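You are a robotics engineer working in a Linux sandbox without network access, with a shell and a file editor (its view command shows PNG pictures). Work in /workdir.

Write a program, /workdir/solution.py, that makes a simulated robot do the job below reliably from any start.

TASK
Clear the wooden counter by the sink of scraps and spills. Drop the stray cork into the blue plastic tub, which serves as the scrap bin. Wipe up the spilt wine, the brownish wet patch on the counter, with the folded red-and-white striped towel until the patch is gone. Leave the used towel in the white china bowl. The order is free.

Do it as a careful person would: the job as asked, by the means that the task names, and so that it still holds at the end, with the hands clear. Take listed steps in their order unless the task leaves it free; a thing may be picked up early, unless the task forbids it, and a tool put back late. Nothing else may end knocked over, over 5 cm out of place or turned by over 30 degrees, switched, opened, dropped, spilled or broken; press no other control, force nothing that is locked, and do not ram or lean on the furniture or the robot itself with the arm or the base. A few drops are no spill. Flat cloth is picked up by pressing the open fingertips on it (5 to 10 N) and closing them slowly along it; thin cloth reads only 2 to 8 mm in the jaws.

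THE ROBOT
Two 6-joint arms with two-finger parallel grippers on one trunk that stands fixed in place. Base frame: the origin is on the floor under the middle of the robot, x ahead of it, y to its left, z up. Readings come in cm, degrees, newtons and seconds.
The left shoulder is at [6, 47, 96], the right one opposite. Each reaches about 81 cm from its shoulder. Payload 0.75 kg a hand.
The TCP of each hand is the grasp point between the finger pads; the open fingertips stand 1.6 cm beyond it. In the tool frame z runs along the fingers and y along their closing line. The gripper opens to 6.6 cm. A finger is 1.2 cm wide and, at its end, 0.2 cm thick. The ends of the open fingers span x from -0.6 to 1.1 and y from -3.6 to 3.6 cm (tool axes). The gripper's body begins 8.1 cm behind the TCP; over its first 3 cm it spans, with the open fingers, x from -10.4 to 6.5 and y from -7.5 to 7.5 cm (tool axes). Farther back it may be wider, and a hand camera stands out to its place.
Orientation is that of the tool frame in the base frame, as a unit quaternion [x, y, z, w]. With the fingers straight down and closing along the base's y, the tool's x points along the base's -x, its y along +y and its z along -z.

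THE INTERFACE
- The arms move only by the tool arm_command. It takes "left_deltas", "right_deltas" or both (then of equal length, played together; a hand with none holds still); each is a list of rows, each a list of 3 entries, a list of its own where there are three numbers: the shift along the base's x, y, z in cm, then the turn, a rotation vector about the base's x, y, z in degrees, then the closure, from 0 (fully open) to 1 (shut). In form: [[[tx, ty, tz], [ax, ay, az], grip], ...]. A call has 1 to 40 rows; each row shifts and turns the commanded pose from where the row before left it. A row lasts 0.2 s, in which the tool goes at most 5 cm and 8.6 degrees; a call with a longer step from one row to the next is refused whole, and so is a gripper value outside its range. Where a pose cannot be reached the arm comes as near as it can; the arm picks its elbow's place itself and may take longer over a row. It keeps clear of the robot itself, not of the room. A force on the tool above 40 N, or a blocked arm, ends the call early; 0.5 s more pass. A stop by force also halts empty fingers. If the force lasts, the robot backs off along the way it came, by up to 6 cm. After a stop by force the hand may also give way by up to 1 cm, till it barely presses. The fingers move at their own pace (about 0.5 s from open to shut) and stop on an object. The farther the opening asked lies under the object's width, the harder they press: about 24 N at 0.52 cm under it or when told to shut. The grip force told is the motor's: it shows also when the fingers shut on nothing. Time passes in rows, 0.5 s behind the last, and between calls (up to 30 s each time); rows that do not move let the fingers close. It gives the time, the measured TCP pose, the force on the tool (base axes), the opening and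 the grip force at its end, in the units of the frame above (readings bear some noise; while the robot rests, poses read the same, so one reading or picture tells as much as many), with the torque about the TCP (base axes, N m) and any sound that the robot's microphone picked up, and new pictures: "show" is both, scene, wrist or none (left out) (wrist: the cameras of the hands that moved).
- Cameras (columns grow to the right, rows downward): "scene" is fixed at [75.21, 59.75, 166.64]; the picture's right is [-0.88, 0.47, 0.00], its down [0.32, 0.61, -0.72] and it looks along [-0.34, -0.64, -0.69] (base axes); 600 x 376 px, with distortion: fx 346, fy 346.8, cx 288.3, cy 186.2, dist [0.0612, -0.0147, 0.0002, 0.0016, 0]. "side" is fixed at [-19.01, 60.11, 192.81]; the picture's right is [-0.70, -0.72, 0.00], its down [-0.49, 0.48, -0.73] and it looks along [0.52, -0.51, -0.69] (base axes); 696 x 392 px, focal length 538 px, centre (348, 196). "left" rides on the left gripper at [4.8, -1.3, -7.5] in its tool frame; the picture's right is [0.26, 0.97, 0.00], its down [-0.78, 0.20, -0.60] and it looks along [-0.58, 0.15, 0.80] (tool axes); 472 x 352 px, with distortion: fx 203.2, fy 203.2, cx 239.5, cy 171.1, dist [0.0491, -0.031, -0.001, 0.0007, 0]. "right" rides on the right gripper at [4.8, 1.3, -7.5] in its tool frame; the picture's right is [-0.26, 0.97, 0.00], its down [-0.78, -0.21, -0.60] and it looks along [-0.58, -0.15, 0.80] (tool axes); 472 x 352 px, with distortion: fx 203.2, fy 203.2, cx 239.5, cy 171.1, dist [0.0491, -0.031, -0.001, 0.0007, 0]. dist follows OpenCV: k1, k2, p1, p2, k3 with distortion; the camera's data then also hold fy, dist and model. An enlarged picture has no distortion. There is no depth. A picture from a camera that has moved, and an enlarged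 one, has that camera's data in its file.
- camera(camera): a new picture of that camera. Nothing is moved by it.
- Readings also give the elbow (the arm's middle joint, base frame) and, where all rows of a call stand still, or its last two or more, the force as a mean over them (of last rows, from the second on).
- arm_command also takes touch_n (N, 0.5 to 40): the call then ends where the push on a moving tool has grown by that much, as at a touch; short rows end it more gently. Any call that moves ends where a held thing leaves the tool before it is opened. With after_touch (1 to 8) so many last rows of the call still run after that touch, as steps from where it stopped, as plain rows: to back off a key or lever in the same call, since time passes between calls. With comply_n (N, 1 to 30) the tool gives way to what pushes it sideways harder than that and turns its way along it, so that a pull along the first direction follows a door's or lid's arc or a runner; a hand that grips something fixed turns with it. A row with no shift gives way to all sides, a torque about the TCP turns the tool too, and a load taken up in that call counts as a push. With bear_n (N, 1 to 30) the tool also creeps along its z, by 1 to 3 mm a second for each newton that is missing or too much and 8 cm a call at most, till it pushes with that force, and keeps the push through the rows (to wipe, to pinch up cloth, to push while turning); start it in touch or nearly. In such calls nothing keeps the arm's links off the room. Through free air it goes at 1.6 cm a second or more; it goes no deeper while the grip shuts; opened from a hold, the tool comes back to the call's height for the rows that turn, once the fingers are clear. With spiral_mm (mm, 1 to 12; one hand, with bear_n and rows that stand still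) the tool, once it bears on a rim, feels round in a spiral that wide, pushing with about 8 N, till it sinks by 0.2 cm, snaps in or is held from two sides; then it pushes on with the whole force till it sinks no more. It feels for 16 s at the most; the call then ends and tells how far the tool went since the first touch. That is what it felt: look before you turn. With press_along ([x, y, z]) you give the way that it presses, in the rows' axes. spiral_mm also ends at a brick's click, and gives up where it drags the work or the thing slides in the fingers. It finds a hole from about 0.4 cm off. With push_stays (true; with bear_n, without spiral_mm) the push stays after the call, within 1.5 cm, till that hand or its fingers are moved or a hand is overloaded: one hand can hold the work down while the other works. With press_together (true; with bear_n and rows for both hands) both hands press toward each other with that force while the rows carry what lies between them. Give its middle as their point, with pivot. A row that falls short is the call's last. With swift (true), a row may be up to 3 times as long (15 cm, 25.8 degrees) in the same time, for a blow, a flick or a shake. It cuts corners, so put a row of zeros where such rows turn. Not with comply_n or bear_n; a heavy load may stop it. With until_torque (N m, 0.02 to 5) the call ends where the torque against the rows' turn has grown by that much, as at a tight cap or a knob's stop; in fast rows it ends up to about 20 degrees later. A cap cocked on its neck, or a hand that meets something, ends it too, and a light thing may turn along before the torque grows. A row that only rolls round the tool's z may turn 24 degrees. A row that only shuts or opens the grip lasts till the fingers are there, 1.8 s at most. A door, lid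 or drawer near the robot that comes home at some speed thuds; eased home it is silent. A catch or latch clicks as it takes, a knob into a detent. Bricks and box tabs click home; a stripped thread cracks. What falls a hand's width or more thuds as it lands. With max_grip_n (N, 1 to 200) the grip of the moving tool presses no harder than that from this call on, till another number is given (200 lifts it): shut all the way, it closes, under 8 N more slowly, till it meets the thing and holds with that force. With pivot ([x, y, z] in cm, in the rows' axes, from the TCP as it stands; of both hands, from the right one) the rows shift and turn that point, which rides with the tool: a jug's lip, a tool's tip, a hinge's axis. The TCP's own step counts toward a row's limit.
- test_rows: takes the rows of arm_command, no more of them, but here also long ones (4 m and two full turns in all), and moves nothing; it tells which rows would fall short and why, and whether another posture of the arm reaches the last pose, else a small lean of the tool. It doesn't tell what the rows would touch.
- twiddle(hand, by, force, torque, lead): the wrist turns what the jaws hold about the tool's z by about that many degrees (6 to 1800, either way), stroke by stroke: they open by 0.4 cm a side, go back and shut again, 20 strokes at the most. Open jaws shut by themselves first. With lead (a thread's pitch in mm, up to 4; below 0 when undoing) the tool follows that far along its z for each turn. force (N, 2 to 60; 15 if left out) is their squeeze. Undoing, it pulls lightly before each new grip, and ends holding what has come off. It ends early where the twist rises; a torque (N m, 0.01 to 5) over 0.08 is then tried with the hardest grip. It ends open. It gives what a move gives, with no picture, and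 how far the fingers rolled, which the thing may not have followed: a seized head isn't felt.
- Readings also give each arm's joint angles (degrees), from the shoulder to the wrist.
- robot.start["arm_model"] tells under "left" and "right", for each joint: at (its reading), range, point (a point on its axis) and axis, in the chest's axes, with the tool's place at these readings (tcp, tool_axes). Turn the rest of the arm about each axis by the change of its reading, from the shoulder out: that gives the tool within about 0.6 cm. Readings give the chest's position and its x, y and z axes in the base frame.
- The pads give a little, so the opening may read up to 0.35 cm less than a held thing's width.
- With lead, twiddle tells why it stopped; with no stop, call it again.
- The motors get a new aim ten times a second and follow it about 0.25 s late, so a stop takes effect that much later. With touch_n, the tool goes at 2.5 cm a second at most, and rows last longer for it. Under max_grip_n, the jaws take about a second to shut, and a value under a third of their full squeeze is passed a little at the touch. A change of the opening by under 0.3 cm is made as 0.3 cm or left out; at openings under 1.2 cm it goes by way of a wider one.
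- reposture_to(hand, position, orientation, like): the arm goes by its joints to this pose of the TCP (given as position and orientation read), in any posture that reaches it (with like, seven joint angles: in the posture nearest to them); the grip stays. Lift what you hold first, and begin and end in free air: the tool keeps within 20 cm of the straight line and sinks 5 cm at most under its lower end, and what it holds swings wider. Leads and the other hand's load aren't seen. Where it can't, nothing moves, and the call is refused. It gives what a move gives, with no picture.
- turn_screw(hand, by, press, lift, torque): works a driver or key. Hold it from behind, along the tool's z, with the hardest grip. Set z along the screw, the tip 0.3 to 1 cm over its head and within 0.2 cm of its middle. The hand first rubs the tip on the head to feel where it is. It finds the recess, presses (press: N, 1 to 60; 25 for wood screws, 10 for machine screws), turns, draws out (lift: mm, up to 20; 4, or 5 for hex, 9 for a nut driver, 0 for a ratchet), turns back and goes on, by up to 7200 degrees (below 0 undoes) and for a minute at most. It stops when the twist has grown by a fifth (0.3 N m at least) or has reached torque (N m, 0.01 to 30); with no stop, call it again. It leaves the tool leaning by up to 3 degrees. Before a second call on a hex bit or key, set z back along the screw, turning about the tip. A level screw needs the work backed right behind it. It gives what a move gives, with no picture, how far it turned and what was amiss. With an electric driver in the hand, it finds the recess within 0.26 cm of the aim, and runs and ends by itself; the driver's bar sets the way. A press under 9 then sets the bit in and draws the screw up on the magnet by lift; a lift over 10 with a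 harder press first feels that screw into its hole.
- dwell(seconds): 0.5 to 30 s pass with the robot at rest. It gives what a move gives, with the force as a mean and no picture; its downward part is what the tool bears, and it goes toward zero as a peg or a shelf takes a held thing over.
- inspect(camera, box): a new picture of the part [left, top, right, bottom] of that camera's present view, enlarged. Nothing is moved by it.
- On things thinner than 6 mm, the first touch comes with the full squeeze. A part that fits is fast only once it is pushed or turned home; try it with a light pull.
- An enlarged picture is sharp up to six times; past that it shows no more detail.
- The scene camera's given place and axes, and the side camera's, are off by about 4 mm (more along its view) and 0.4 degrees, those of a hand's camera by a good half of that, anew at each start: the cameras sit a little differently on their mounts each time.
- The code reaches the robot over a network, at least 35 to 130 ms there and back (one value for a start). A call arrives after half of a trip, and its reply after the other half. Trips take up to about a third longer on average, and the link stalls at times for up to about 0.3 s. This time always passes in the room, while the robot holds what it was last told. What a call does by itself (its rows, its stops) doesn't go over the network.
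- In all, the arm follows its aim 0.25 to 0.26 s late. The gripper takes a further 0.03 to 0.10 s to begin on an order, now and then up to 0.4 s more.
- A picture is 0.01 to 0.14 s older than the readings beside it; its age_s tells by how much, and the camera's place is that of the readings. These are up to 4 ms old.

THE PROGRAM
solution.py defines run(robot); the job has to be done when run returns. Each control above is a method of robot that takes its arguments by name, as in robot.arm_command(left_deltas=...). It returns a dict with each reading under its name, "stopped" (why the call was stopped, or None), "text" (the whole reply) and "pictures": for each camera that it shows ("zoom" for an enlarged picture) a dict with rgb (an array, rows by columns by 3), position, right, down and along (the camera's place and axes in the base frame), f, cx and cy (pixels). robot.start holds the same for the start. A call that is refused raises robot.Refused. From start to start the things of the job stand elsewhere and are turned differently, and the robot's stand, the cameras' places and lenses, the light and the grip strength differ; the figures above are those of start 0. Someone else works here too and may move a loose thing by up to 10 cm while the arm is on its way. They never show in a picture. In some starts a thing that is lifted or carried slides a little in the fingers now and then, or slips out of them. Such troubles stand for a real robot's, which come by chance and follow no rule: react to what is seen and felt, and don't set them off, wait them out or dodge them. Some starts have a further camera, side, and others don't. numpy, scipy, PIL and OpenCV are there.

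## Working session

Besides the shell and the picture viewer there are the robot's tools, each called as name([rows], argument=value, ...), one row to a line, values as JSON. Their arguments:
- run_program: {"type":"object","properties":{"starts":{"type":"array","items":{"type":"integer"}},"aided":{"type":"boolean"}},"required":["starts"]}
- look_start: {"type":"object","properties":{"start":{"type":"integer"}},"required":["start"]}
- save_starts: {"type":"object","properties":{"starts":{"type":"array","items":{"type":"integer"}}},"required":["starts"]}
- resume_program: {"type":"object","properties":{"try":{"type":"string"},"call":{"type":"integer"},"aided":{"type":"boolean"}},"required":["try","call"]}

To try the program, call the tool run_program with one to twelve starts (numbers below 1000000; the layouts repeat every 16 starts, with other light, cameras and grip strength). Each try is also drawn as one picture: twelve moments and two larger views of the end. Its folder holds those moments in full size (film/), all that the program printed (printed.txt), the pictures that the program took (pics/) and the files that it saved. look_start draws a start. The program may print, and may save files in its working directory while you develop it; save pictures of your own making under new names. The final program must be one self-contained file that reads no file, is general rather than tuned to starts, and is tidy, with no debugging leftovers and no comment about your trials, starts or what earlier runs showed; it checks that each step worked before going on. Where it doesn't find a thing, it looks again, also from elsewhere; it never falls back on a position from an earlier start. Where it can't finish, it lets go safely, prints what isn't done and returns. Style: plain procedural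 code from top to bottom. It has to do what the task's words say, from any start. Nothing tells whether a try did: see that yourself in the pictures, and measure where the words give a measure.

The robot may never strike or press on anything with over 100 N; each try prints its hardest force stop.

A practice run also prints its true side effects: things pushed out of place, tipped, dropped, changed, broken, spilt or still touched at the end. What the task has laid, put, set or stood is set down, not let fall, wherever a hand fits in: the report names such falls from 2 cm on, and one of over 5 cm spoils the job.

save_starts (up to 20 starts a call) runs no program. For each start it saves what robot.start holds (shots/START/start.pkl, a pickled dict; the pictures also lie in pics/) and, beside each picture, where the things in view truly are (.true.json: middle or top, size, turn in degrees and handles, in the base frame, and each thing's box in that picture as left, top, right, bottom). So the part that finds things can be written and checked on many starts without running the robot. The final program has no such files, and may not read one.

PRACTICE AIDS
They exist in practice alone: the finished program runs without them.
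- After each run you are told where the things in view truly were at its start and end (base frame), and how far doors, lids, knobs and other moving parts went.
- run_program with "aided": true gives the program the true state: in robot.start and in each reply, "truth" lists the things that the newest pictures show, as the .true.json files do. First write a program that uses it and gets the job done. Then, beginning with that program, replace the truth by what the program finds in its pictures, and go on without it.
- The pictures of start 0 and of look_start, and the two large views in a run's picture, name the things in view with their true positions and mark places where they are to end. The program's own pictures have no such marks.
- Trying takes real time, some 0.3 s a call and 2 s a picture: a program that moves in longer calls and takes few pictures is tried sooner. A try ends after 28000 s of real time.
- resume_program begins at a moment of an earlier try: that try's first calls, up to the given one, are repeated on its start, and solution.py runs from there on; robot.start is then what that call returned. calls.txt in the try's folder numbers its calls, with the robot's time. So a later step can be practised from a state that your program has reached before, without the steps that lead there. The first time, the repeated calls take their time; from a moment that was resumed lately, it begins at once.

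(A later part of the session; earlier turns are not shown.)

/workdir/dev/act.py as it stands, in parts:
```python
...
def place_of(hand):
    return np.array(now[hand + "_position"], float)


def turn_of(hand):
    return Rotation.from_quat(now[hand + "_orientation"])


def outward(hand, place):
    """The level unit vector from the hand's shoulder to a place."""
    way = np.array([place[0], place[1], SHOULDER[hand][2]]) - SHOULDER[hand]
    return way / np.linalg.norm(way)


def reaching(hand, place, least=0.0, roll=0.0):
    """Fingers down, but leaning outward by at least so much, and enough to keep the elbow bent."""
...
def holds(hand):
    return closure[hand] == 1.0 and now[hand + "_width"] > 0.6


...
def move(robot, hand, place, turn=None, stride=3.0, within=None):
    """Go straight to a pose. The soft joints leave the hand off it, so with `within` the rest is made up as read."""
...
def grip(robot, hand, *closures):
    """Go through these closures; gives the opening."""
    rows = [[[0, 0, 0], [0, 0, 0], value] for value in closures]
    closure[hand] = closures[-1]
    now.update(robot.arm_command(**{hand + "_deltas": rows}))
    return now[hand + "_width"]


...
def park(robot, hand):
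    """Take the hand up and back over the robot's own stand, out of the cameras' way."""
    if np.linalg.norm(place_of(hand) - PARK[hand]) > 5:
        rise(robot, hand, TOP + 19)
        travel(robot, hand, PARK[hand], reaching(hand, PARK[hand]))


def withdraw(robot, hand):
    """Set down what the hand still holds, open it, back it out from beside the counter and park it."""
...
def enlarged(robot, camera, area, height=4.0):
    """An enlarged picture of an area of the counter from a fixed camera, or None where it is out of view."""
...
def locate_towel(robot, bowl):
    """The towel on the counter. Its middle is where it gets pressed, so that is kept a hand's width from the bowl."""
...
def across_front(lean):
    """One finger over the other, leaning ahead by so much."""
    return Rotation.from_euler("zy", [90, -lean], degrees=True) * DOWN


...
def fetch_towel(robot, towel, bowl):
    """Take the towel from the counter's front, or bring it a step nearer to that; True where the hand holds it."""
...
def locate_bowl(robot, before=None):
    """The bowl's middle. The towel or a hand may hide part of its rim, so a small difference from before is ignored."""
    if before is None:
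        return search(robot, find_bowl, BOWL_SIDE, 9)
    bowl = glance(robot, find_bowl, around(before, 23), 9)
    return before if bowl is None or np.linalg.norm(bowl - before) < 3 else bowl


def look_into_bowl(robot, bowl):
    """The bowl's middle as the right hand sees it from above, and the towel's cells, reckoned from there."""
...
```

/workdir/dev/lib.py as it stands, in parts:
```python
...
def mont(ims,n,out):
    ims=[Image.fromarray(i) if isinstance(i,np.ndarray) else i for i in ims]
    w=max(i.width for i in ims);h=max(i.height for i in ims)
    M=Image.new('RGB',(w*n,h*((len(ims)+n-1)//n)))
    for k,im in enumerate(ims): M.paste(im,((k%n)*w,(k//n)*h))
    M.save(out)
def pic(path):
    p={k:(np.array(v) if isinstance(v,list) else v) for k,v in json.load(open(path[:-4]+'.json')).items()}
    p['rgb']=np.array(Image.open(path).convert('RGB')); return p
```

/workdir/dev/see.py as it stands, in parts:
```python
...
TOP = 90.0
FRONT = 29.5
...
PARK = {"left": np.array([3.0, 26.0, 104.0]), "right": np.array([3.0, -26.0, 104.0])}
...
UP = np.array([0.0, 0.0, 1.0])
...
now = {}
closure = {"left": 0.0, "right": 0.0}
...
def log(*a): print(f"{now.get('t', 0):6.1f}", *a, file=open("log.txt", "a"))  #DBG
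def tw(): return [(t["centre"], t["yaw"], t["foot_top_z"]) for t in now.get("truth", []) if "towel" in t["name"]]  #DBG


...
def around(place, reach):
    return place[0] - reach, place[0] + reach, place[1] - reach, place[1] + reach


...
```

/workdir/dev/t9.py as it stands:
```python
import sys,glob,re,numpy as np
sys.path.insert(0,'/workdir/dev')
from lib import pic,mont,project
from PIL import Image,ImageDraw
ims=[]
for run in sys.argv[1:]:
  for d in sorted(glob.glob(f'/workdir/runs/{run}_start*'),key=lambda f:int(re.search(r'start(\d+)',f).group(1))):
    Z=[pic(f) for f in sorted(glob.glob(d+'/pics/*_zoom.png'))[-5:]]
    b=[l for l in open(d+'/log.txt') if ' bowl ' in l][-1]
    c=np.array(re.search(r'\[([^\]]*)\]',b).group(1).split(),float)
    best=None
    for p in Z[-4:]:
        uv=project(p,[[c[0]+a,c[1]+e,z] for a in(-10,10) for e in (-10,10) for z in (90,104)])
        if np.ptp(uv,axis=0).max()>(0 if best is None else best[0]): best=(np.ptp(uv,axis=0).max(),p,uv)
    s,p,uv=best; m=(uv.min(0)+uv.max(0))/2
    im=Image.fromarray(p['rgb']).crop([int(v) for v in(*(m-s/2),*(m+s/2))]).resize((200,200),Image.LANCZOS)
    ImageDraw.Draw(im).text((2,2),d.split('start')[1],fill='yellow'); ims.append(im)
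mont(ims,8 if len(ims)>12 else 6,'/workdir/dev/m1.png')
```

View /workdir/dev/m1.png

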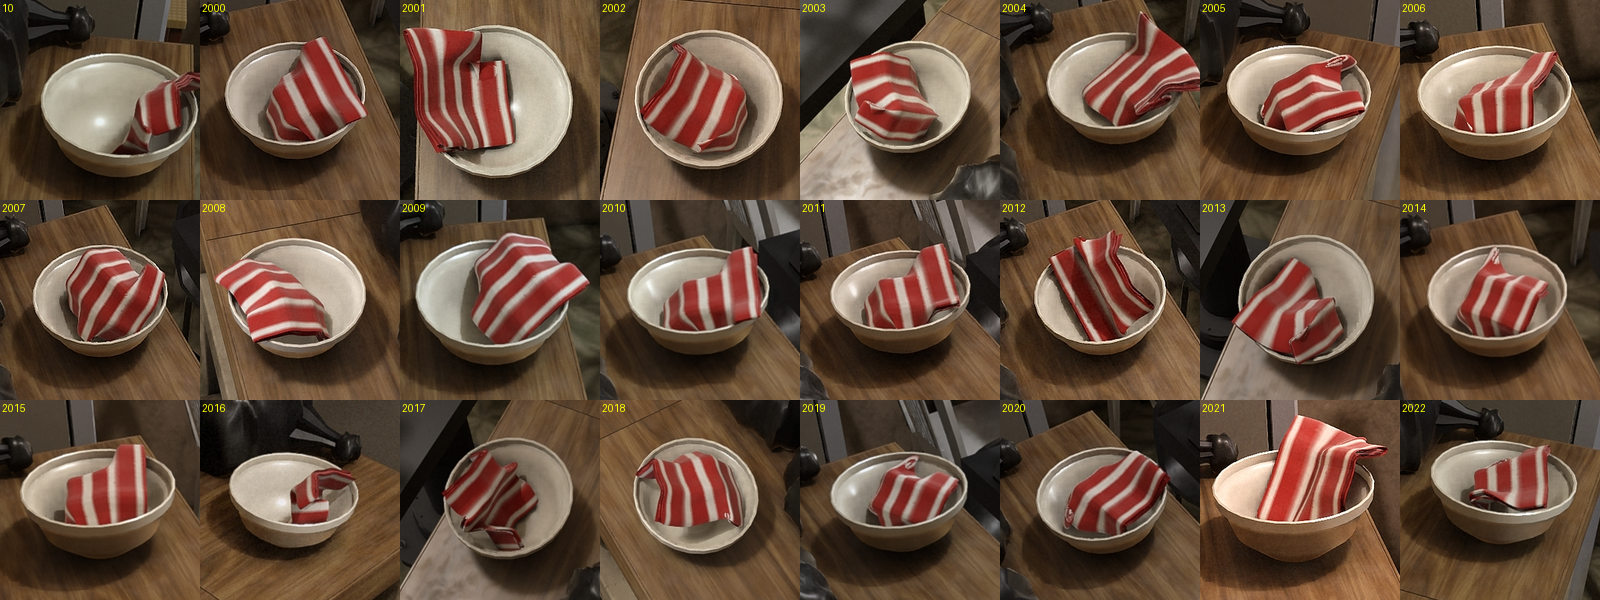

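```bash
cd /workdir && cat > dev/r6.py <<'E'


def tb(): return [(t["centre"], t["yaw"]) for t in now.get("truth", []) if "bowl" in t["name"]]
def shot(robot, bowl):
    r = robot.camera(camera="scene"); now["truth"] = r.get("truth", [])
    enlarged(robot, "scene", around(bowl, 12), 16)


def run(robot):
    now.update(robot.start)
    robot.start["pictures"] = robot.camera(camera="scene")["pictures"]
    hand = "right"; closure[hand] = 1.0
    bowl = np.array([41.0, -28.75]); error = 0.8 * np.array([0.25, 0.25])
    for out, height, lean in ((1.5, 30, 0), (1.5, 26, 0), (1.5, 23, 0), (-2, 20, 20), (-3.5, 18.2, 30), (-5, 16.5, 40), (-5.2, 15, 42), (-5.5, 13.5, 45)):
        place = np.array([*(bowl + error), TOP + height]) + out * outward(hand, bowl)
        move(robot, hand, place, reaching(hand, place, lean, -90), 2.0 if height == 30 else 1.2, 1.2)
        shot(robot, bowl)
        log(out, height, lean, place_of(hand), tw(), tb())
E
cat dev/see.py dev/act.py dev/r6.py > solution.py
```

```text
(no output)
```

resume_program(try="030_start2022", call=140, aided=true)

```text
start 2022: the program ran to its end; ended at 213 s after 28 calls; force stops 0; side effects: clean towel is still touched; picture: runs/031_start2022/film.png
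truly, at the start (base frame, cm): cork middle [41.0, 24.3, 91.3], turned -104.0 degrees; food tub middle [68.9, 12.3, 94.0], turned -137.0 degrees; folded tea towel middle [44.5, -7.2, 90.8], turned 123.0 degrees; china bowl middle [42.0, -30.0, 94.3], turned -90.0 degrees
truly, at the end (base frame, cm): cork middle [67.1, 12.6, 91.6], turned -124.0 degrees; food tub middle [68.9, 12.3, 94.0], turned -137.0 degrees; folded tea towel middle [39.7, -29.5, 97.7], turned -173.0 degrees; china bowl middle [41.7, -29.2, 94.9], turned -90.0 degrees; bagged parcel middle [63.4, -43.4, 98.0], turned -90.0 degrees; bagged parcel middle [70.3, -17.4, 98.0], turned -90.0 degrees
truly, parts that move: cold tap turns from 0 (shut) to 90 (open) degrees: 0 at the start, 0 to 0 on the way, 0 at the end
```

```bash
cd /workdir && cat runs/031_start2022/log.txt; python3 - <<'E'
import sys,glob
sys.path.insert(0,'dev')
from lib import mont
from PIL import Image
ims=[Image.open(f).convert('RGB') for f in sorted(glob.glob('runs/031_start2022/pics/*_zoom.png'))[-8:]]
ims=[i.resize((400,int(400*i.height/i.width))) for i in ims]
mont(ims,4,'dev/m1.png')
E
```

```text
 200.9 1.5 30 0 [ 42.4 -28.1 120.2] [([43.0, -28.6, 112.3], 138.0, [102.3, 122.3])] [([42.0, -30.0, 94.3], -90.0)]
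 203.3 1.5 26 0 [ 42.5 -28.  115.9] [([42.4, -28.6, 107.7], 135.0, [97.5, 118.0])] [([42.0, -30.0, 94.3], -90.0)]
 204.5 1.5 23 0 [ 42.5 -27.9 113.8] [([42.2, -28.6, 105.7], 133.0, [95.3, 116.0])] [([42.0, -30.0, 94.3], -90.0)]
 206.9 -2 20 20 [ 39.4 -29.4 110.2] [([40.0, -29.6, 102.1], 139.0, [92.0, 112.3])] [([42.0, -30.0, 94.3], -90.0)]
 209.1 -3.5 18.2 30 [ 38.2 -30.1 107.8] [([39.9, -29.5, 100.1], 177.0, [90.5, 109.7])] [([42.0, -30.0, 94.3], -90.0)]
 210.1 -5 16.5 40 [ 37.5 -30.4 107.3] [([39.8, -29.6, 99.9], 179.0, [90.6, 109.2])] [([42.0, -30.0, 94.3], -90.0)]
 211.3 -5.2 15 42 [ 36.9 -30.9 106. ] [([39.7, -29.4, 98.8], -177.0, [89.9, 107.8])] [([41.8, -29.8, 94.4], -90.0)]
 212.5 -5.5 13.5 45 [ 36.4 -31.1 104.5] [([39.6, -29.5, 97.7], -173.0, [89.2, 106.1])] [([41.7, -29.2, 94.9], -90.0)]
```

View /workdir/dev/m1.png

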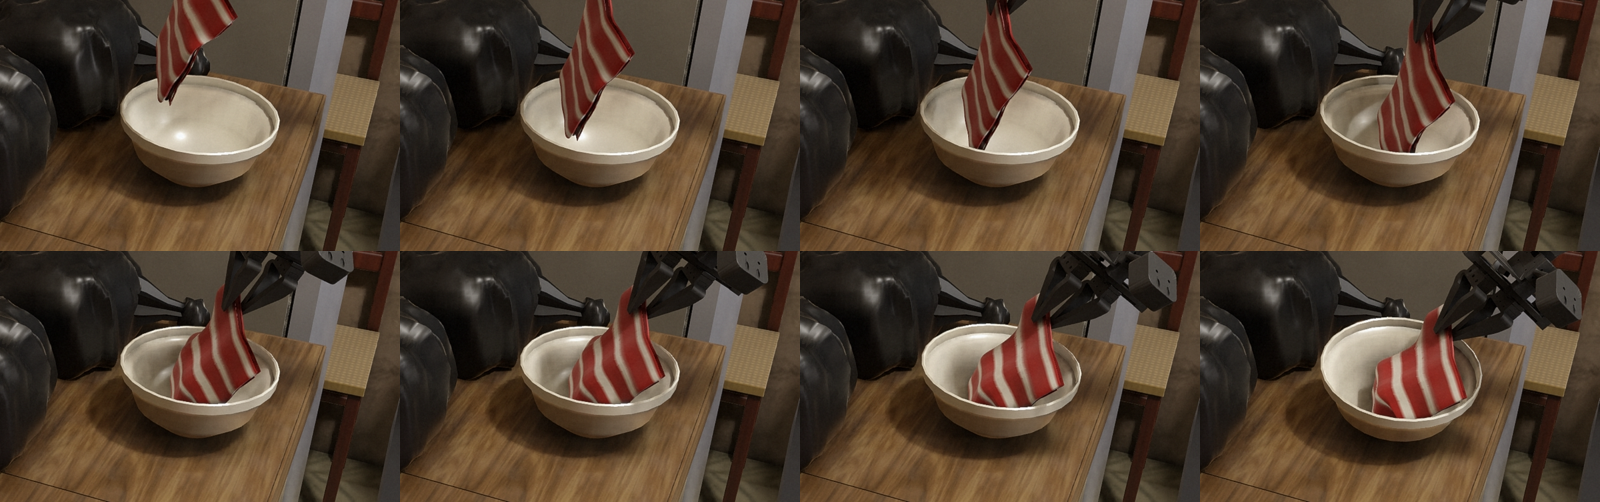

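```bash
cd /workdir && cat > dev/r7.py <<'E'


def tb(): return [(np.array(t["centre"]), t["yaw"]) for t in now.get("truth", []) if "bowl" in t["name"]][0]


def paths(L):
    e = L - 14.5
    return {
        "A": ((1.5, 23, 0), (-2, 20, 20), (-5, 16.5, 40), (-5.5, 13.5, 45)),
        "B": ((0, 24, 15), (-3, 21, 35), (-5.5, 17, 50), (-6.5, 13.5, 55)),
        "C": ((4, 19 + e, 0), (4, 16.5 + e, 0), (0, 15 + 0.8 * e, 20), (-4 - 0.3 * e, 13.5 + 0.5 * e, 40), (-6 - 0.5 * e, 12.5 + 0.2 * e, 50)),
        "D": ((2, 20 + e, 30), (1, 16.5 + e, 35), (-2, 14.5 + 0.8 * e, 45), (-5 - 0.3 * e, 13 + 0.5 * e, 55), (-6.5 - 0.5 * e, 12.5 + 0.2 * e, 60)),
    }


def run(robot):
    now.update(robot.start)
    for hand in PARK:
        park(robot, hand)
    bowl = locate_bowl(robot)
    seen, cloth = look_into_bowl(robot, bowl)
    for _ in range(4):
        park(robot, "right")
        towel = locate_towel(robot, bowl)
        depth = np.ptp(towel["outline"][:, 0])
        if fetch_towel(robot, towel, bowl):
            break
        withdraw(robot, "right")
    hand = "right"
    y = place_of(hand)[1]
    move(robot, hand, np.array([FRONT + 11, y, TOP + 16]), across_front(30), 2.0)
    place = np.array([FRONT + 13, (y + bowl[1]) / 2 + 6, TOP + 30])
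    move(robot, hand, place, reaching(hand, place, 0, -90), 2.0)
    now["truth"] = robot.camera(camera="scene")["truth"]
    bias = bowl + 0.8 * (seen - bowl) - tb()[0][:2]
    rng = np.random.default_rng(int(depth * 1000))
    names = list(rng.permutation(list("ABCD"))) + list(rng.permutation(list("ABCD")))
    for k, name in enumerate(names):
        b0, yaw0 = tb()
        aim = b0[:2] + bias + rng.uniform(-0.8, 0.8, 2)
        way = outward(hand, aim)
        place = np.array([*aim, TOP + 30]) + 1.5 * way
        move(robot, hand, place, reaching(hand, place, 0, -90), 2.0, 1.2)
        if k == 0:
            log("hang", round(depth, 1), round(place_of(hand)[2] - tw()[0][2][0], 1), bias)
        rises = []
        for out, height, lean in paths(depth - 2)[name]:
            place = np.array([*aim, TOP + height]) + out * way
            move(robot, hand, place, reaching(hand, place, lean, -90), 1.2, 1.2)
            rises.append(round(tb()[0][2] - 94.3, 1))
        c = np.array(tw()[0][0]) - b0
        z = place_of(hand)[2]
        if k == len(names) - 1:
            grip(robot, hand, 0.6, 0.45, 0.3, 0.3)
            move(robot, hand, place_of(hand) + 4 * UP - 5 * turn_of(hand).apply(UP), stride=1.5)
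            c2 = np.array(tw()[0][0]) - b0
            log("final", name, round(depth, 1), round(c2 @ way, 1), round(c2 @ np.cross(UP, way), 1), tw()[0][0][2])
        else:
            place = np.array([*aim, TOP + 28]) - 2 * way
            move(robot, hand, place, reaching(hand, place, 15, -90), 1.5)
        b1, yaw1 = tb()
        log("lay", name, round(depth, 1), round(z, 1), max(rises), round(yaw1 - yaw0), round(np.linalg.norm(b1 - b0), 1), round(c @ way, 1), round(c @ np.cross(UP, way), 1), round(c[2] + 94.3, 1), now["right_width"])
        if k < len(names) - 1 and not holds(hand):
            break
    withdraw(robot, hand)
    enlarged(robot, "scene", around(bowl, 12), 12)
E
cat dev/see.py dev/act.py dev/r7.py > solution.py
```

```text
(no output)
```

run_program(starts=[2022,2016,2017,2021,2004,2007,2008,2010,2011,2012,2015,2019], aided=true)

```text
start 2022: the program ran to its end; ended at 205 s after 153 calls; force stops 0; side effects: clean towel was laid on the spill, not wiped over it; picture: runs/032_start2022/film.png
truly, at the start (base frame, cm): cork middle [41.0, 24.3, 91.3], turned -104.0 degrees; food tub middle [68.9, 12.3, 94.0], turned -137.0 degrees; folded tea towel middle [44.5, -7.2, 90.8], turned 123.0 degrees; china bowl middle [42.0, -30.0, 94.3], turned -90.0 degrees
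truly, at the end (base frame, cm): cork middle [41.0, 24.3, 91.3], turned -104.0 degrees; food tub middle [68.9, 12.3, 94.0], turned -137.0 degrees; folded tea towel middle [38.9, -30.4, 96.8], turned 57.0 degrees; china bowl middle [40.7, -28.9, 94.3], turned -99.0 degrees

start 2016: the program ran to its end; ended at 186 s after 143 calls; force stops 0; side effects: none; picture: runs/032_start2016/film.png
truly, at the start (base frame, cm): cork middle [55.1, 32.9, 91.3], turned -58.0 degrees; food tub middle [74.5, 21.7, 94.0], turned -111.0 degrees; folded tea towel middle [40.7, 1.2, 90.8], turned -33.0 degrees; china bowl middle [43.7, -25.0, 94.3], turned -90.0 degrees; bagged parcel middle [65.1, -38.3, 98.0], turned -90.0 degrees
truly, at the end (base frame, cm): cork middle [55.1, 32.9, 91.3], turned -58.0 degrees; food tub middle [74.5, 21.7, 94.0], turned -111.0 degrees; folded tea towel middle [41.7, -25.4, 97.9], turned 8.0 degrees; china bowl middle [43.4, -25.5, 94.3], turned -105.0 degrees

start 2017: the program ran to its end; ended at 186 s after 141 calls; force stops 0; side effects: clean towel was laid on the spill, not wiped over it; picture: runs/032_start2017/film.png
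truly, at the start (base frame, cm): cork middle [43.0, 13.6, 91.3], turned 167.0 degrees; food tub middle [73.5, 24.6, 94.0], turned 67.0 degrees; folded tea towel middle [38.6, -4.9, 90.8], turned -36.0 degrees; china bowl middle [40.0, -28.4, 94.3], turned -90.0 degrees
truly, at the end (base frame, cm): cork middle [43.0, 13.6, 91.3], turned 167.0 degrees; food tub middle [73.5, 24.6, 94.0], turned 67.0 degrees; folded tea towel middle [38.0, -26.6, 96.5], turned -10.0 degrees; china bowl middle [39.1, -28.7, 94.3], turned -76.0 degrees

start 2021: the program ran to its end; ended at 223 s after 162 calls; force stops 0; side effects: white bowl was pushed out of place; picture: runs/032_start2021/film.png
truly, at the start (base frame, cm): cork middle [44.7, 7.8, 91.3], turned 88.0 degrees; food tub middle [65.7, 14.1, 94.0], turned 107.0 degrees; folded tea towel middle [42.3, -14.1, 90.8], turned 89.0 degrees; china bowl middle [40.0, -37.0, 94.3], turned -90.0 degrees
truly, at the end (base frame, cm): cork middle [44.7, 7.8, 91.3], turned 88.0 degrees; food tub middle [65.7, 14.1, 94.0], turned 107.0 degrees; folded tea towel middle [39.9, -38.9, 95.9], turned 97.0 degrees; china bowl middle [42.1, -38.8, 94.3], turned -44.0 degrees

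start 2004: the program ran to its end; ended at 190 s after 138 calls; force stops 0; side effects: none; picture: runs/032_start2004/film.png
truly, at the start (base frame, cm): cork middle [40.5, 18.3, 91.3], turned 179.0 degrees; food tub middle [70.6, 11.2, 94.0], turned 149.0 degrees; folded tea towel middle [39.3, -7.7, 90.8], turned -95.0 degrees; china bowl middle [41.2, -35.0, 94.3], turned -90.0 degrees
truly, at the end (base frame, cm): cork middle [40.5, 18.3, 91.3], turned 179.0 degrees; food tub middle [70.6, 11.2, 94.0], turned 149.0 degrees; folded tea towel middle [39.9, -35.7, 95.3], turned -76.0 degrees; china bowl middle [41.7, -34.4, 94.3], turned -94.0 degrees

start 2007: the program ran to its end; ended at 221 s after 165 calls; force stops 0; side effects: none; picture: runs/032_start2007/film.png
truly, at the start (base frame, cm): cork middle [36.1, 20.1, 91.3], turned -48.0 degrees; food tub middle [69.8, 15.5, 94.0], turned 75.0 degrees; folded tea towel middle [38.5, -13.1, 90.8], turned 65.0 degrees; china bowl middle [40.0, -35.8, 94.3], turned -90.0 degrees
truly, at the end (base frame, cm): cork middle [36.1, 20.1, 91.3], turned -48.0 degrees; food tub middle [69.8, 15.5, 94.0], turned 75.0 degrees; folded tea towel middle [38.8, -36.5, 95.6], turned 88.0 degrees; china bowl middle [39.6, -35.9, 94.3], turned -96.0 degrees

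start 2008: the program ran to its end; ended at 220 s after 155 calls; force stops 0; side effects: none; picture: runs/032_start2008/film.png
truly, at the start (base frame, cm): cork middle [38.3, 23.4, 91.3], turned 162.0 degrees; food tub middle [74.7, 18.6, 94.0], turned 133.0 degrees; folded tea towel middle [41.0, -12.2, 90.8], turned 79.0 degrees; china bowl middle [39.1, -35.0, 94.3], turned -90.0 degrees
truly, at the end (base frame, cm): cork middle [38.3, 23.4, 91.3], turned 162.0 degrees; food tub middle [74.7, 18.6, 94.0], turned 133.0 degrees; folded tea towel middle [39.1, -34.4, 95.1], turned 95.0 degrees; china bowl middle [39.3, -33.8, 94.3], turned -110.0 degrees

start 2010: the program ran to its end; ended at 191 s after 142 calls; force stops 0; side effects: clean towel was laid on the spill, not wiped over it; picture: runs/032_start2010/film.png
truly, at the start (base frame, cm): cork middle [55.9, 23.9, 91.3], turned -88.0 degrees; food tub middle [67.7, 8.6, 94.0], turned -154.0 degrees; folded tea towel middle [39.7, -6.3, 90.8], turned -57.0 degrees; china bowl middle [40.0, -32.9, 94.3], turned -90.0 degrees; bagged parcel middle [61.4, -46.2, 98.0], turned -90.0 degrees
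truly, at the end (base frame, cm): cork middle [55.9, 23.9, 91.3], turned -88.0 degrees; food tub middle [67.7, 8.6, 94.0], turned -154.0 degrees; folded tea towel middle [34.7, -29.2, 96.6], turned -20.0 degrees; china bowl middle [38.8, -30.5, 94.3], turned -67.0 degrees

start 2011: the program ran to its end; ended at 195 s after 145 calls; force stops 0; side effects: clean towel was laid on the spill, not wiped over it; picture: runs/032_start2011/film.png
truly, at the start (base frame, cm): cork middle [33.7, 8.9, 91.3], turned 117.0 degrees; food tub middle [66.3, 19.9, 94.0], turned 5.0 degrees; folded tea towel middle [39.5, -10.6, 90.8], turned 139.0 degrees; china bowl middle [40.0, -36.9, 94.3], turned -90.0 degrees
truly, at the end (base frame, cm): cork middle [33.7, 8.9, 91.3], turned 117.0 degrees; food tub middle [66.3, 19.9, 94.0], turned 5.0 degrees; folded tea towel middle [42.3, -35.0, 97.0], turned 73.0 degrees; china bowl middle [39.9, -35.8, 94.3], turned -111.0 degrees

start 2012: the program ran to its end; ended at 213 s after 155 calls; force stops 0; side effects: none; picture: runs/032_start2012/film.png
truly, at the start (base frame, cm): cork middle [51.5, 33.9, 91.3], turned -67.0 degrees; food tub middle [73.7, 26.1, 94.0], turned -166.0 degrees; folded tea towel middle [43.4, 2.2, 90.8], turned -69.0 degrees; china bowl middle [41.6, -25.0, 94.3], turned -90.0 degrees; bagged parcel middle [63.0, -38.3, 98.0], turned -90.0 degrees
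truly, at the end (base frame, cm): cork middle [51.5, 33.9, 91.3], turned -67.0 degrees; food tub middle [73.7, 26.1, 94.0], turned -166.0 degrees; folded tea towel middle [38.4, -24.8, 94.6], turned -48.0 degrees; china bowl middle [40.5, -25.6, 94.3], turned -67.0 degrees

start 2015: the program ran to its end; ended at 179 s after 141 calls; force stops 0; side effects: none; picture: runs/032_start2015/film.png
truly, at the start (base frame, cm): cork middle [36.5, 26.7, 91.3], turned 4.0 degrees; food tub middle [71.6, 21.7, 94.0], turned 95.0 degrees; folded tea towel middle [38.2, -2.5, 90.8], turned 130.0 degrees; china bowl middle [42.9, -30.0, 94.3], turned -90.0 degrees; bagged parcel middle [64.3, -43.3, 98.0], turned -90.0 degrees
truly, at the end (base frame, cm): cork middle [36.5, 26.7, 91.3], turned 4.0 degrees; food tub middle [71.6, 21.7, 94.0], turned 95.0 degrees; folded tea towel middle [40.5, -29.1, 97.0], turned 152.0 degrees; china bowl middle [42.9, -30.0, 94.3], turned -90.0 degrees

start 2019: the program ran to its end; ended at 214 s after 149 calls; force stops 0; side effects: none; picture: runs/032_start2019/film.png
truly, at the start (base frame, cm): cork middle [41.6, 13.6, 91.3], turned -131.0 degrees; food tub middle [69.5, 15.7, 94.0], turned -16.0 degrees; folded tea towel middle [43.1, -8.5, 90.8], turned 93.0 degrees; china bowl middle [40.0, -36.8, 94.3], turned -90.0 degrees
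truly, at the end (base frame, cm): cork middle [41.6, 13.6, 91.3], turned -131.0 degrees; food tub middle [69.5, 15.7, 94.0], turned -16.0 degrees; folded tea towel middle [38.1, -39.0, 96.4], turned 116.0 degrees; china bowl middle [39.7, -37.5, 94.3], turned -103.0 degrees
```

```bash
cd /workdir && cat > dev/t10.py <<'E'
import glob,sys,numpy as np,collections
R=collections.defaultdict(list)
for run in sys.argv[1:]:
  for f in sorted(glob.glob(f'/workdir/runs/{run}_start*/log.txt')):
    s=f.split('start')[1].split('/')[0]; o=s
    for l in open(f):
        w=l.split()[1:]
        if w[0]=='hang': o+=f' d{w[1]} L{w[2]} {" ".join(w[3:])} '
        if w[0]=='lay': R[w[1]].append([float(v) for v in w[2:]]); o+=f' {w[1]}:{w[4]}/{w[5]}'
        if w[0]=='final': o+=' F'+','.join(w[3:])
    print(o)
for k in sorted(R):
    a=np.array(R[k]); print(k,len(a),'rise mean %.2f max %.1f'%(a[:,2].mean(),a[:,2].max()),'yaw rms %.1f max %.0f'%(np.sqrt((a[:,3]**2).mean()),abs(a[:,3]).max()),'shift %.2f'%a[:,4].mean(),'out %.1f+-%.1f side %.1f z %.1f'%(a[:,5].mean(),a[:,5].std(),a[:,6].mean(),a[:,7].mean()))
E
python3 dev/t10.py 032
```

```text
2004 d17.6 L16.7 [ 0.4 -0.2]  B:0.0/0 D:0.0/0 C:0.2/-9 A:0.0/-3 D:0.7/18 A:0.0/-4 B:0.0/-3 F-2.3,-1.3,95.3 C:0.0/-3
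2007 d19.8 L18.3 [ 1. -1.2]  B:0.0/0 D:0.0/0 C:0.1/-4 A:0.0/1 A:0.0/0 B:0.0/0 C:0.3/-3 F-0.9,-0.4,95.6 D:0.0/0
2008 d18.3 L19.0 [-0.6 -0.6]  D:0.7/-10 A:0.0/0 C:0.5/-7 B:0.0/0 D:0.0/-2 C:0.5/-1 B:0.0/0 F-0.4,-0.5,95.1 A:0.0/0
2010 d21.4 L18.1 [ 0.6 -1.2]  B:0.0/0 D:0.1/10 A:0.0/0 C:0.6/24 B:0.0/0 A:0.0/-1 C:0.5/-1 F-2.9,3.5,96.6 D:0.1/-9
2011 d21.9 L19.0 [0.1 1.1]  D:0.0/0 B:0.6/-13 A:0.0/-4 C:0.0/-1 B:0.0/0 A:0.0/-3 C:0.0/0 F2.5,-0.0,97.0 D:0.0/0
2012 d20.0 L17.4 [-1. 0.2]  D:0.0/0 C:0.0/-1 A:0.0/0 B:0.0/0 A:0.0/0 D:0.0/0 C:0.1/24 F-1.3,1.8,94.6 B:0.0/0
2015 d21.9 L19.1 [ 0.5 -0.9]  D:0.0/0 B:0.0/0 C:0.0/0 A:0.0/0 C:0.0/0 B:0.0/0 A:0.0/0 F-1.9,1.8,97.0 D:0.0/0
2016 d21.4 L17.4 [-0.5 0. ]  B:0.0/0 D:0.0/-4 A:0.0/0 C:0.3/0 B:0.0/-3 A:0.0/0 C:0.6/-8 F-1.4,1.0,97.9 D:0.0/0
2017 d21.3 L18.1 [ 0.1 -1.2]  A:0.0/0 B:0.0/0 C:0.0/0 D:0.0/0 C:0.0/0 D:0.1/13 B:0.0/0 F0.0,2.4,96.5 A:0.0/1
2019 d16.8 L17.1 [-0.1 -0.6]  D:0.0/-1 A:0.0/0 B:0.1/1 C:0.2/-10 C:0.3/-6 A:0.0/1 D:0.0/-1 F-2.0,-1.2,96.4 B:0.0/3
2021 d16.4 L17.9 [-1.9 1. ]  C:0.0/18 A:0.0/0 B:0.0/0 D:0.0/13 A:0.0/0 D:0.0/10 C:0.5/5 F-2.1,0.5,95.9 B:0.0/0
2022 d20.6 L18.2 [-0.8 1.4]  C:0.0/-1 B:0.0/2 D:0.0/-1 A:0.0/-8 C:1.0/-7 D:0.4/5 B:0.0/-1 F-2.3,-0.3,96.8 A:0.0/2
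A 24 rise mean 0.00 max 0.0 yaw rms 2.3 max 8 shift 0.11 out -1.3+-1.5 side 0.5 z 98.9
B 24 rise mean 0.03 max 0.6 yaw rms 2.9 max 13 shift 0.08 out -1.8+-1.4 side 0.3 z 99.1
C 24 rise mean 0.24 max 1.0 yaw rms 8.9 max 24 shift 0.40 out -1.7+-1.1 side 0.5 z 98.7
D 24 rise mean 0.09 max 0.7 yaw rms 6.7 max 18 shift 0.27 out -1.4+-1.5 side 0.4 z 99.2
```

```bash
cd /workdir && sed -i 's/(-5.5, 13.5, 45)):/(-5.5, 14.5, 45)):/' dev/act.py && python3 - <<'E'
s=open('dev/t9.py').read()
s=s.replace("""Z=[pic(f) for f in sorted(glob.glob(d+'/pics/*_zoom.png'))[-5:]]""","""fs=sorted(glob.glob(d+'/pics/*_zoom.png')); last=sorted(glob.glob(d+'/pics/*_right.png'))[-1]; Z=[pic([f for f in fs if f<last][-1])]""")
open('dev/t9.py','w').write(s)
E
python3 dev/t9.py 029 030
```

```text
(no output)
```

View /workdir/dev/m1.png

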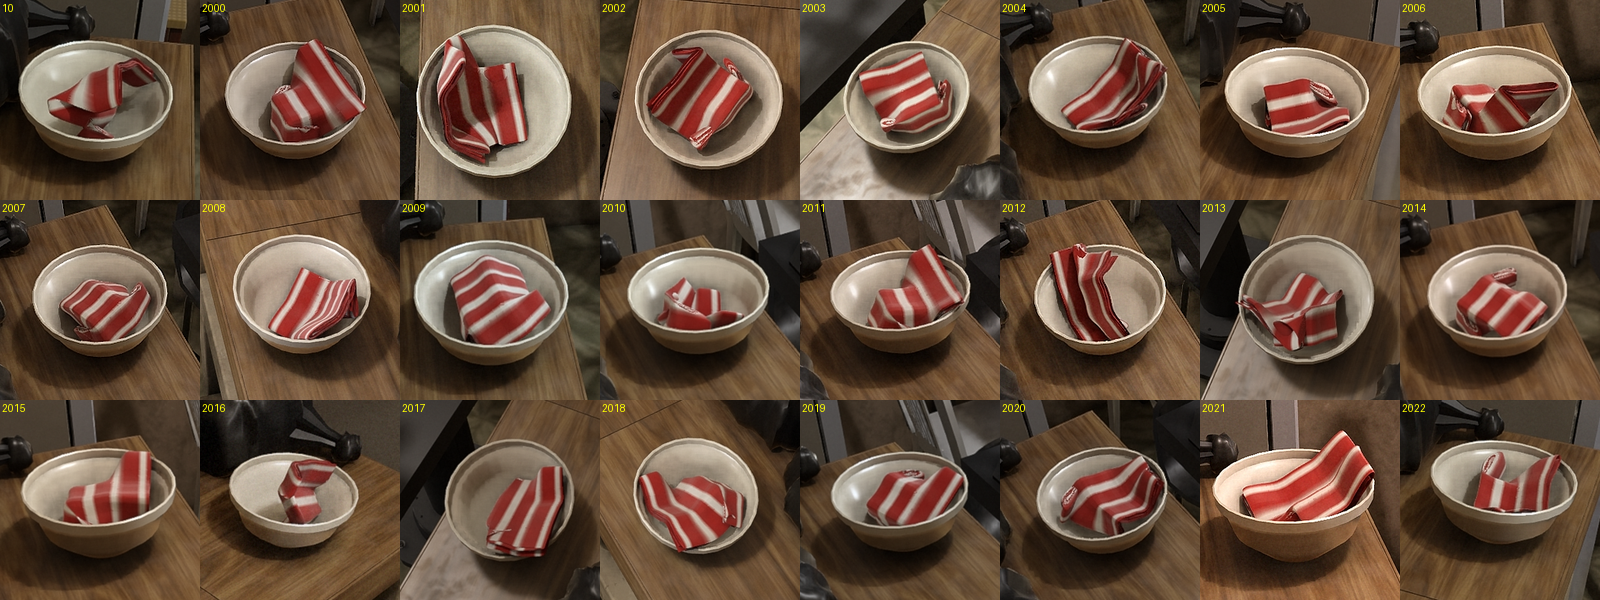

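```bash
cd /workdir && cat dev/see.py dev/act.py > solution.py && grep -n "14.5, 45" solution.py
```

```text
713:    for out, height, lean in ((1.5, 30, 0), (1.5, 30, 0), (1.5, 23, 0), (-2, 20, 20), (-5, 16.5, 40), (-5.5, 14.5, 45)):
```

run_program(starts=[2022,2023,2024,2025,2026,2027,2028,2029,2030,2031,2032,2033])

```text
start 2022: the program ran to its end; ended at 245 s after 175 calls; force stops 0; side effects: none; picture: runs/033_start2022/film.png
truly, at the start (base frame, cm): cork middle [41.0, 24.3, 91.3], turned -104.0 degrees; food tub middle [68.9, 12.3, 94.0], turned -137.0 degrees; folded tea towel middle [44.5, -7.2, 90.8], turned 123.0 degrees; china bowl middle [42.0, -30.0, 94.3], turned -90.0 degrees
truly, at the end (base frame, cm): cork middle [67.2, 12.4, 91.6], turned -124.0 degrees; food tub middle [68.9, 12.3, 94.0], turned -137.0 degrees; folded tea towel middle [40.7, -30.1, 95.4], turned -161.0 degrees; china bowl middle [41.6, -29.8, 94.3], turned -96.0 degrees
truly, parts that move: cold tap turns from 0 (shut) to 90 (open) degrees: 0 at the start, 0 to 0 on the way, 0 at the end

start 2023: the program ran to its end; ended at 251 s after 174 calls; force stops 0; side effects: none; picture: runs/033_start2023/film.png
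truly, at the start (base frame, cm): cork middle [36.1, 20.1, 91.3], turned -48.0 degrees; food tub middle [69.8, 15.5, 94.0], turned 75.0 degrees; folded tea towel middle [38.5, -13.1, 90.8], turned 65.0 degrees; china bowl middle [40.0, -35.8, 94.3], turned -90.0 degrees
truly, at the end (base frame, cm): cork middle [67.9, 15.3, 91.6], turned -165.0 degrees; food tub middle [69.8, 15.5, 94.0], turned 75.0 degrees; folded tea towel middle [39.3, -38.4, 95.6], turned 80.0 degrees; china bowl middle [40.0, -35.8, 94.3], turned -90.0 degrees
truly, parts that move: cold tap turns from 0 (shut) to 90 (open) degrees: 0 at the start, 0 to 0 on the way, 0 at the end

start 2024: the program ran to its end; ended at 256 s after 189 calls; force stops 0; side effects: none; picture: runs/033_start2024/film.png
truly, at the start (base frame, cm): cork middle [38.3, 23.4, 91.3], turned 162.0 degrees; food tub middle [74.7, 18.6, 94.0], turned 133.0 degrees; folded tea towel middle [41.0, -12.2, 90.8], turned 79.0 degrees; china bowl middle [39.1, -35.0, 94.3], turned -90.0 degrees
truly, at the end (base frame, cm): cork middle [73.3, 20.4, 91.6], turned -110.0 degrees; food tub middle [74.7, 18.6, 94.0], turned 133.0 degrees; folded tea towel middle [34.7, -34.1, 96.8], turned 95.0 degrees; china bowl middle [39.1, -35.0, 94.3], turned -90.0 degrees
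truly, parts that move: cold tap turns from 0 (shut) to 90 (open) degrees: 0 at the start, 0 to 0 on the way, 0 at the end; hot tap turns from 0 (shut) to 90 (open) degrees: 0 at the start, 0 to 0 on the way, 0 at the end

start 2025: the program ran to its end; ended at 247 s after 175 calls; force stops 0; side effects: none; picture: runs/033_start2025/film.png
truly, at the start (base frame, cm): cork middle [51.3, 18.2, 91.3], turned 65.0 degrees; food tub middle [66.2, 20.3, 94.0], turned -26.0 degrees; folded tea towel middle [40.2, -14.4, 90.8], turned 90.0 degrees; china bowl middle [40.0, -38.5, 94.3], turned -90.0 degrees
truly, at the end (base frame, cm): cork middle [67.8, 18.7, 91.6], turned 67.0 degrees; food tub middle [66.2, 20.3, 94.0], turned -26.0 degrees; folded tea towel middle [35.0, -38.7, 96.9], turned 109.0 degrees; china bowl middle [40.0, -38.5, 94.3], turned -90.0 degrees
truly, parts that move: cold tap turns from 0 (shut) to 90 (open) degrees: 0 at the start, 0 to 0 on the way, 0 at the end; hot tap turns from 0 (shut) to 90 (open) degrees: 0 at the start, 0 to 0 on the way, 0 at the end

start 2026: the program ran to its end; ended at 219 s after 163 calls; force stops 0; side effects: none; picture: runs/033_start2026/film.png
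truly, at the start (base frame, cm): cork middle [55.9, 23.9, 91.3], turned -88.0 degrees; food tub middle [67.7, 8.6, 94.0], turned -154.0 degrees; folded tea towel middle [39.7, -6.3, 90.8], turned -57.0 degrees; china bowl middle [40.0, -32.9, 94.3], turned -90.0 degrees; bagged parcel middle [61.4, -46.2, 98.0], turned -90.0 degrees
truly, at the end (base frame, cm): cork middle [66.6, 9.1, 91.6], turned -128.0 degrees; food tub middle [67.7, 8.6, 94.0], turned -154.0 degrees; folded tea towel middle [39.8, -32.1, 96.3], turned -29.0 degrees; china bowl middle [40.0, -32.9, 94.3], turned -90.0 degrees
truly, parts that move: cold tap turns from 0 (shut) to 90 (open) degrees: 0 at the start, 0 to 0 on the way, 0 at the end

start 2027: the program ran to its end; ended at 239 s after 176 calls; force stops 0; side effects: none; picture: runs/033_start2027/film.png
truly, at the start (base frame, cm): cork middle [33.7, 8.9, 91.3], turned 117.0 degrees; food tub middle [66.3, 19.9, 94.0], turned 5.0 degrees; folded tea towel middle [39.5, -10.6, 90.8], turned 139.0 degrees; china bowl middle [40.0, -36.9, 94.3], turned -90.0 degrees
truly, at the end (base frame, cm): cork middle [68.5, 18.7, 91.6], turned 56.0 degrees; food tub middle [66.3, 19.9, 94.0], turned 5.0 degrees; folded tea towel middle [37.3, -34.1, 97.9], turned 141.0 degrees; china bowl middle [42.2, -36.8, 94.3], turned -91.0 degrees
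truly, parts that move: cold tap turns from 0 (shut) to 90 (open) degrees: 0 at the start, 0 to 0 on the way, 0 at the end; hot tap turns from 0 (shut) to 90 (open) degrees: 0 at the start, 0 to 0 on the way, 0 at the end

start 2028: the program ran to its end; ended at 256 s after 181 calls; force stops 0; side effects: none; picture: runs/033_start2028/film.png
truly, at the start (base frame, cm): cork middle [51.5, 33.9, 91.3], turned -67.0 degrees; food tub middle [73.7, 26.1, 94.0], turned -166.0 degrees; folded tea towel middle [43.4, 2.2, 90.8], turned -69.0 degrees; china bowl middle [41.6, -25.0, 94.3], turned -90.0 degrees; bagged parcel middle [63.0, -38.3, 98.0], turned -90.0 degrees
truly, at the end (base frame, cm): cork middle [72.3, 26.1, 91.6], turned -119.0 degrees; food tub middle [73.7, 26.1, 94.0], turned -166.0 degrees; folded tea towel middle [41.3, -26.2, 96.1], turned -47.0 degrees; china bowl middle [41.5, -25.2, 94.3], turned -85.0 degrees
truly, parts that move: cold tap turns from 0 (shut) to 90 (open) degrees: 0 at the start, 0 to 0 on the way, 0 at the end

start 2029: the program ran to its end; ended at 241 s after 177 calls; force stops 0; side effects: none; picture: runs/033_start2029/film.png
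truly, at the start (base frame, cm): cork middle [41.2, 20.6, 91.3], turned -79.0 degrees; food tub middle [73.6, 20.1, 94.0], turned 112.0 degrees; folded tea towel middle [43.1, 0.7, 90.8], turned -89.0 degrees; china bowl middle [40.0, -28.1, 94.3], turned -90.0 degrees; bagged parcel middle [61.4, -41.4, 98.0], turned -90.0 degrees
truly, at the end (base frame, cm): cork middle [72.0, 20.2, 91.6], turned -121.0 degrees; food tub middle [73.6, 20.1, 94.0], turned 112.0 degrees; folded tea towel middle [37.1, -29.5, 96.6], turned -55.0 degrees; china bowl middle [40.0, -28.1, 94.3], turned -90.0 degrees
truly, parts that move: cold tap turns from 0 (shut) to 90 (open) degrees: 0 at the start, 0 to 0 on the way, 0 at the end

start 2030: the program ran to its end; ended at 269 s after 187 calls; force stops 0; side effects: none; picture: runs/033_start2030/film.png
truly, at the start (base frame, cm): cork middle [44.7, 14.8, 91.3], turned -129.0 degrees; food tub middle [68.8, 15.7, 94.0], turned -22.0 degrees; folded tea towel middle [39.4, -14.9, 90.8], turned -91.0 degrees; china bowl middle [40.0, -36.1, 94.3], turned -90.0 degrees
truly, at the end (base frame, cm): cork middle [69.7, 15.5, 91.7], turned -129.0 degrees; food tub middle [68.8, 15.7, 94.0], turned -22.0 degrees; folded tea towel middle [38.8, -37.7, 96.8], turned -49.0 degrees; china bowl middle [39.8, -35.9, 94.3], turned -94.0 degrees
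truly, parts that move: cold tap turns from 0 (shut) to 90 (open) degrees: 0 at the start, 0 to 0 on the way, 0 at the end

start 2031: the program ran to its end; ended at 234 s after 170 calls; force stops 0; side effects: none; picture: runs/033_start2031/film.png
truly, at the start (base frame, cm): cork middle [36.5, 26.7, 91.3], turned 4.0 degrees; food tub middle [71.6, 21.7, 94.0], turned 95.0 degrees; folded tea towel middle [38.2, -2.5, 90.8], turned 130.0 degrees; china bowl middle [42.9, -30.0, 94.3], turned -90.0 degrees; bagged parcel middle [64.3, -43.3, 98.0], turned -90.0 degrees
truly, at the end (base frame, cm): cork middle [71.5, 20.9, 92.2], turned 25.0 degrees; food tub middle [71.6, 21.7, 94.0], turned 95.0 degrees; folded tea towel middle [42.3, -30.6, 95.9], turned 152.0 degrees; china bowl middle [42.9, -30.0, 94.3], turned -90.0 degrees
truly, parts that move: cold tap turns from 0 (shut) to 90 (open) degrees: 0 at the start, 0 to 0 on the way, 0 at the end

start 2032: the program ran to its end; ended at 216 s after 159 calls; force stops 0; side effects: none; picture: runs/033_start2032/film.png
truly, at the start (base frame, cm): cork middle [55.1, 32.9, 91.3], turned -58.0 degrees; food tub middle [74.5, 21.7, 94.0], turned -111.0 degrees; folded tea towel middle [40.7, 1.2, 90.8], turned -33.0 degrees; china bowl middle [43.7, -25.0, 94.3], turned -90.0 degrees; bagged parcel middle [65.1, -38.3, 98.0], turned -90.0 degrees
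truly, at the end (base frame, cm): cork middle [73.2, 21.7, 91.6], turned -121.0 degrees; food tub middle [74.5, 21.8, 94.0], turned -111.0 degrees; folded tea towel middle [42.6, -25.3, 95.1], turned -10.0 degrees; china bowl middle [43.7, -25.0, 94.3], turned -90.0 degrees
truly, parts that move: cold tap turns from 0 (shut) to 90 (open) degrees: 0 at the start, 0 to 0 on the way, 0 at the end

start 2033: the program ran to its end; ended at 238 s after 177 calls; force stops 0; side effects: none; picture: runs/033_start2033/film.png
truly, at the start (base frame, cm): cork middle [43.0, 13.6, 91.3], turned 167.0 degrees; food tub middle [73.5, 24.6, 94.0], turned 67.0 degrees; folded tea towel middle [38.6, -4.9, 90.8], turned -36.0 degrees; china bowl middle [40.0, -28.4, 94.3], turned -90.0 degrees
truly, at the end (base frame, cm): cork middle [71.6, 25.4, 91.6], turned -108.0 degrees; food tub middle [73.5, 24.6, 94.0], turned 67.0 degrees; folded tea towel middle [37.2, -29.0, 95.4], turned 16.0 degrees; china bowl middle [40.0, -28.4, 94.3], turned -90.0 degrees
truly, parts that move: cold tap turns from 0 (shut) to 90 (open) degrees: 0 at the start, 0 to 0 on the way, 0 at the end
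```

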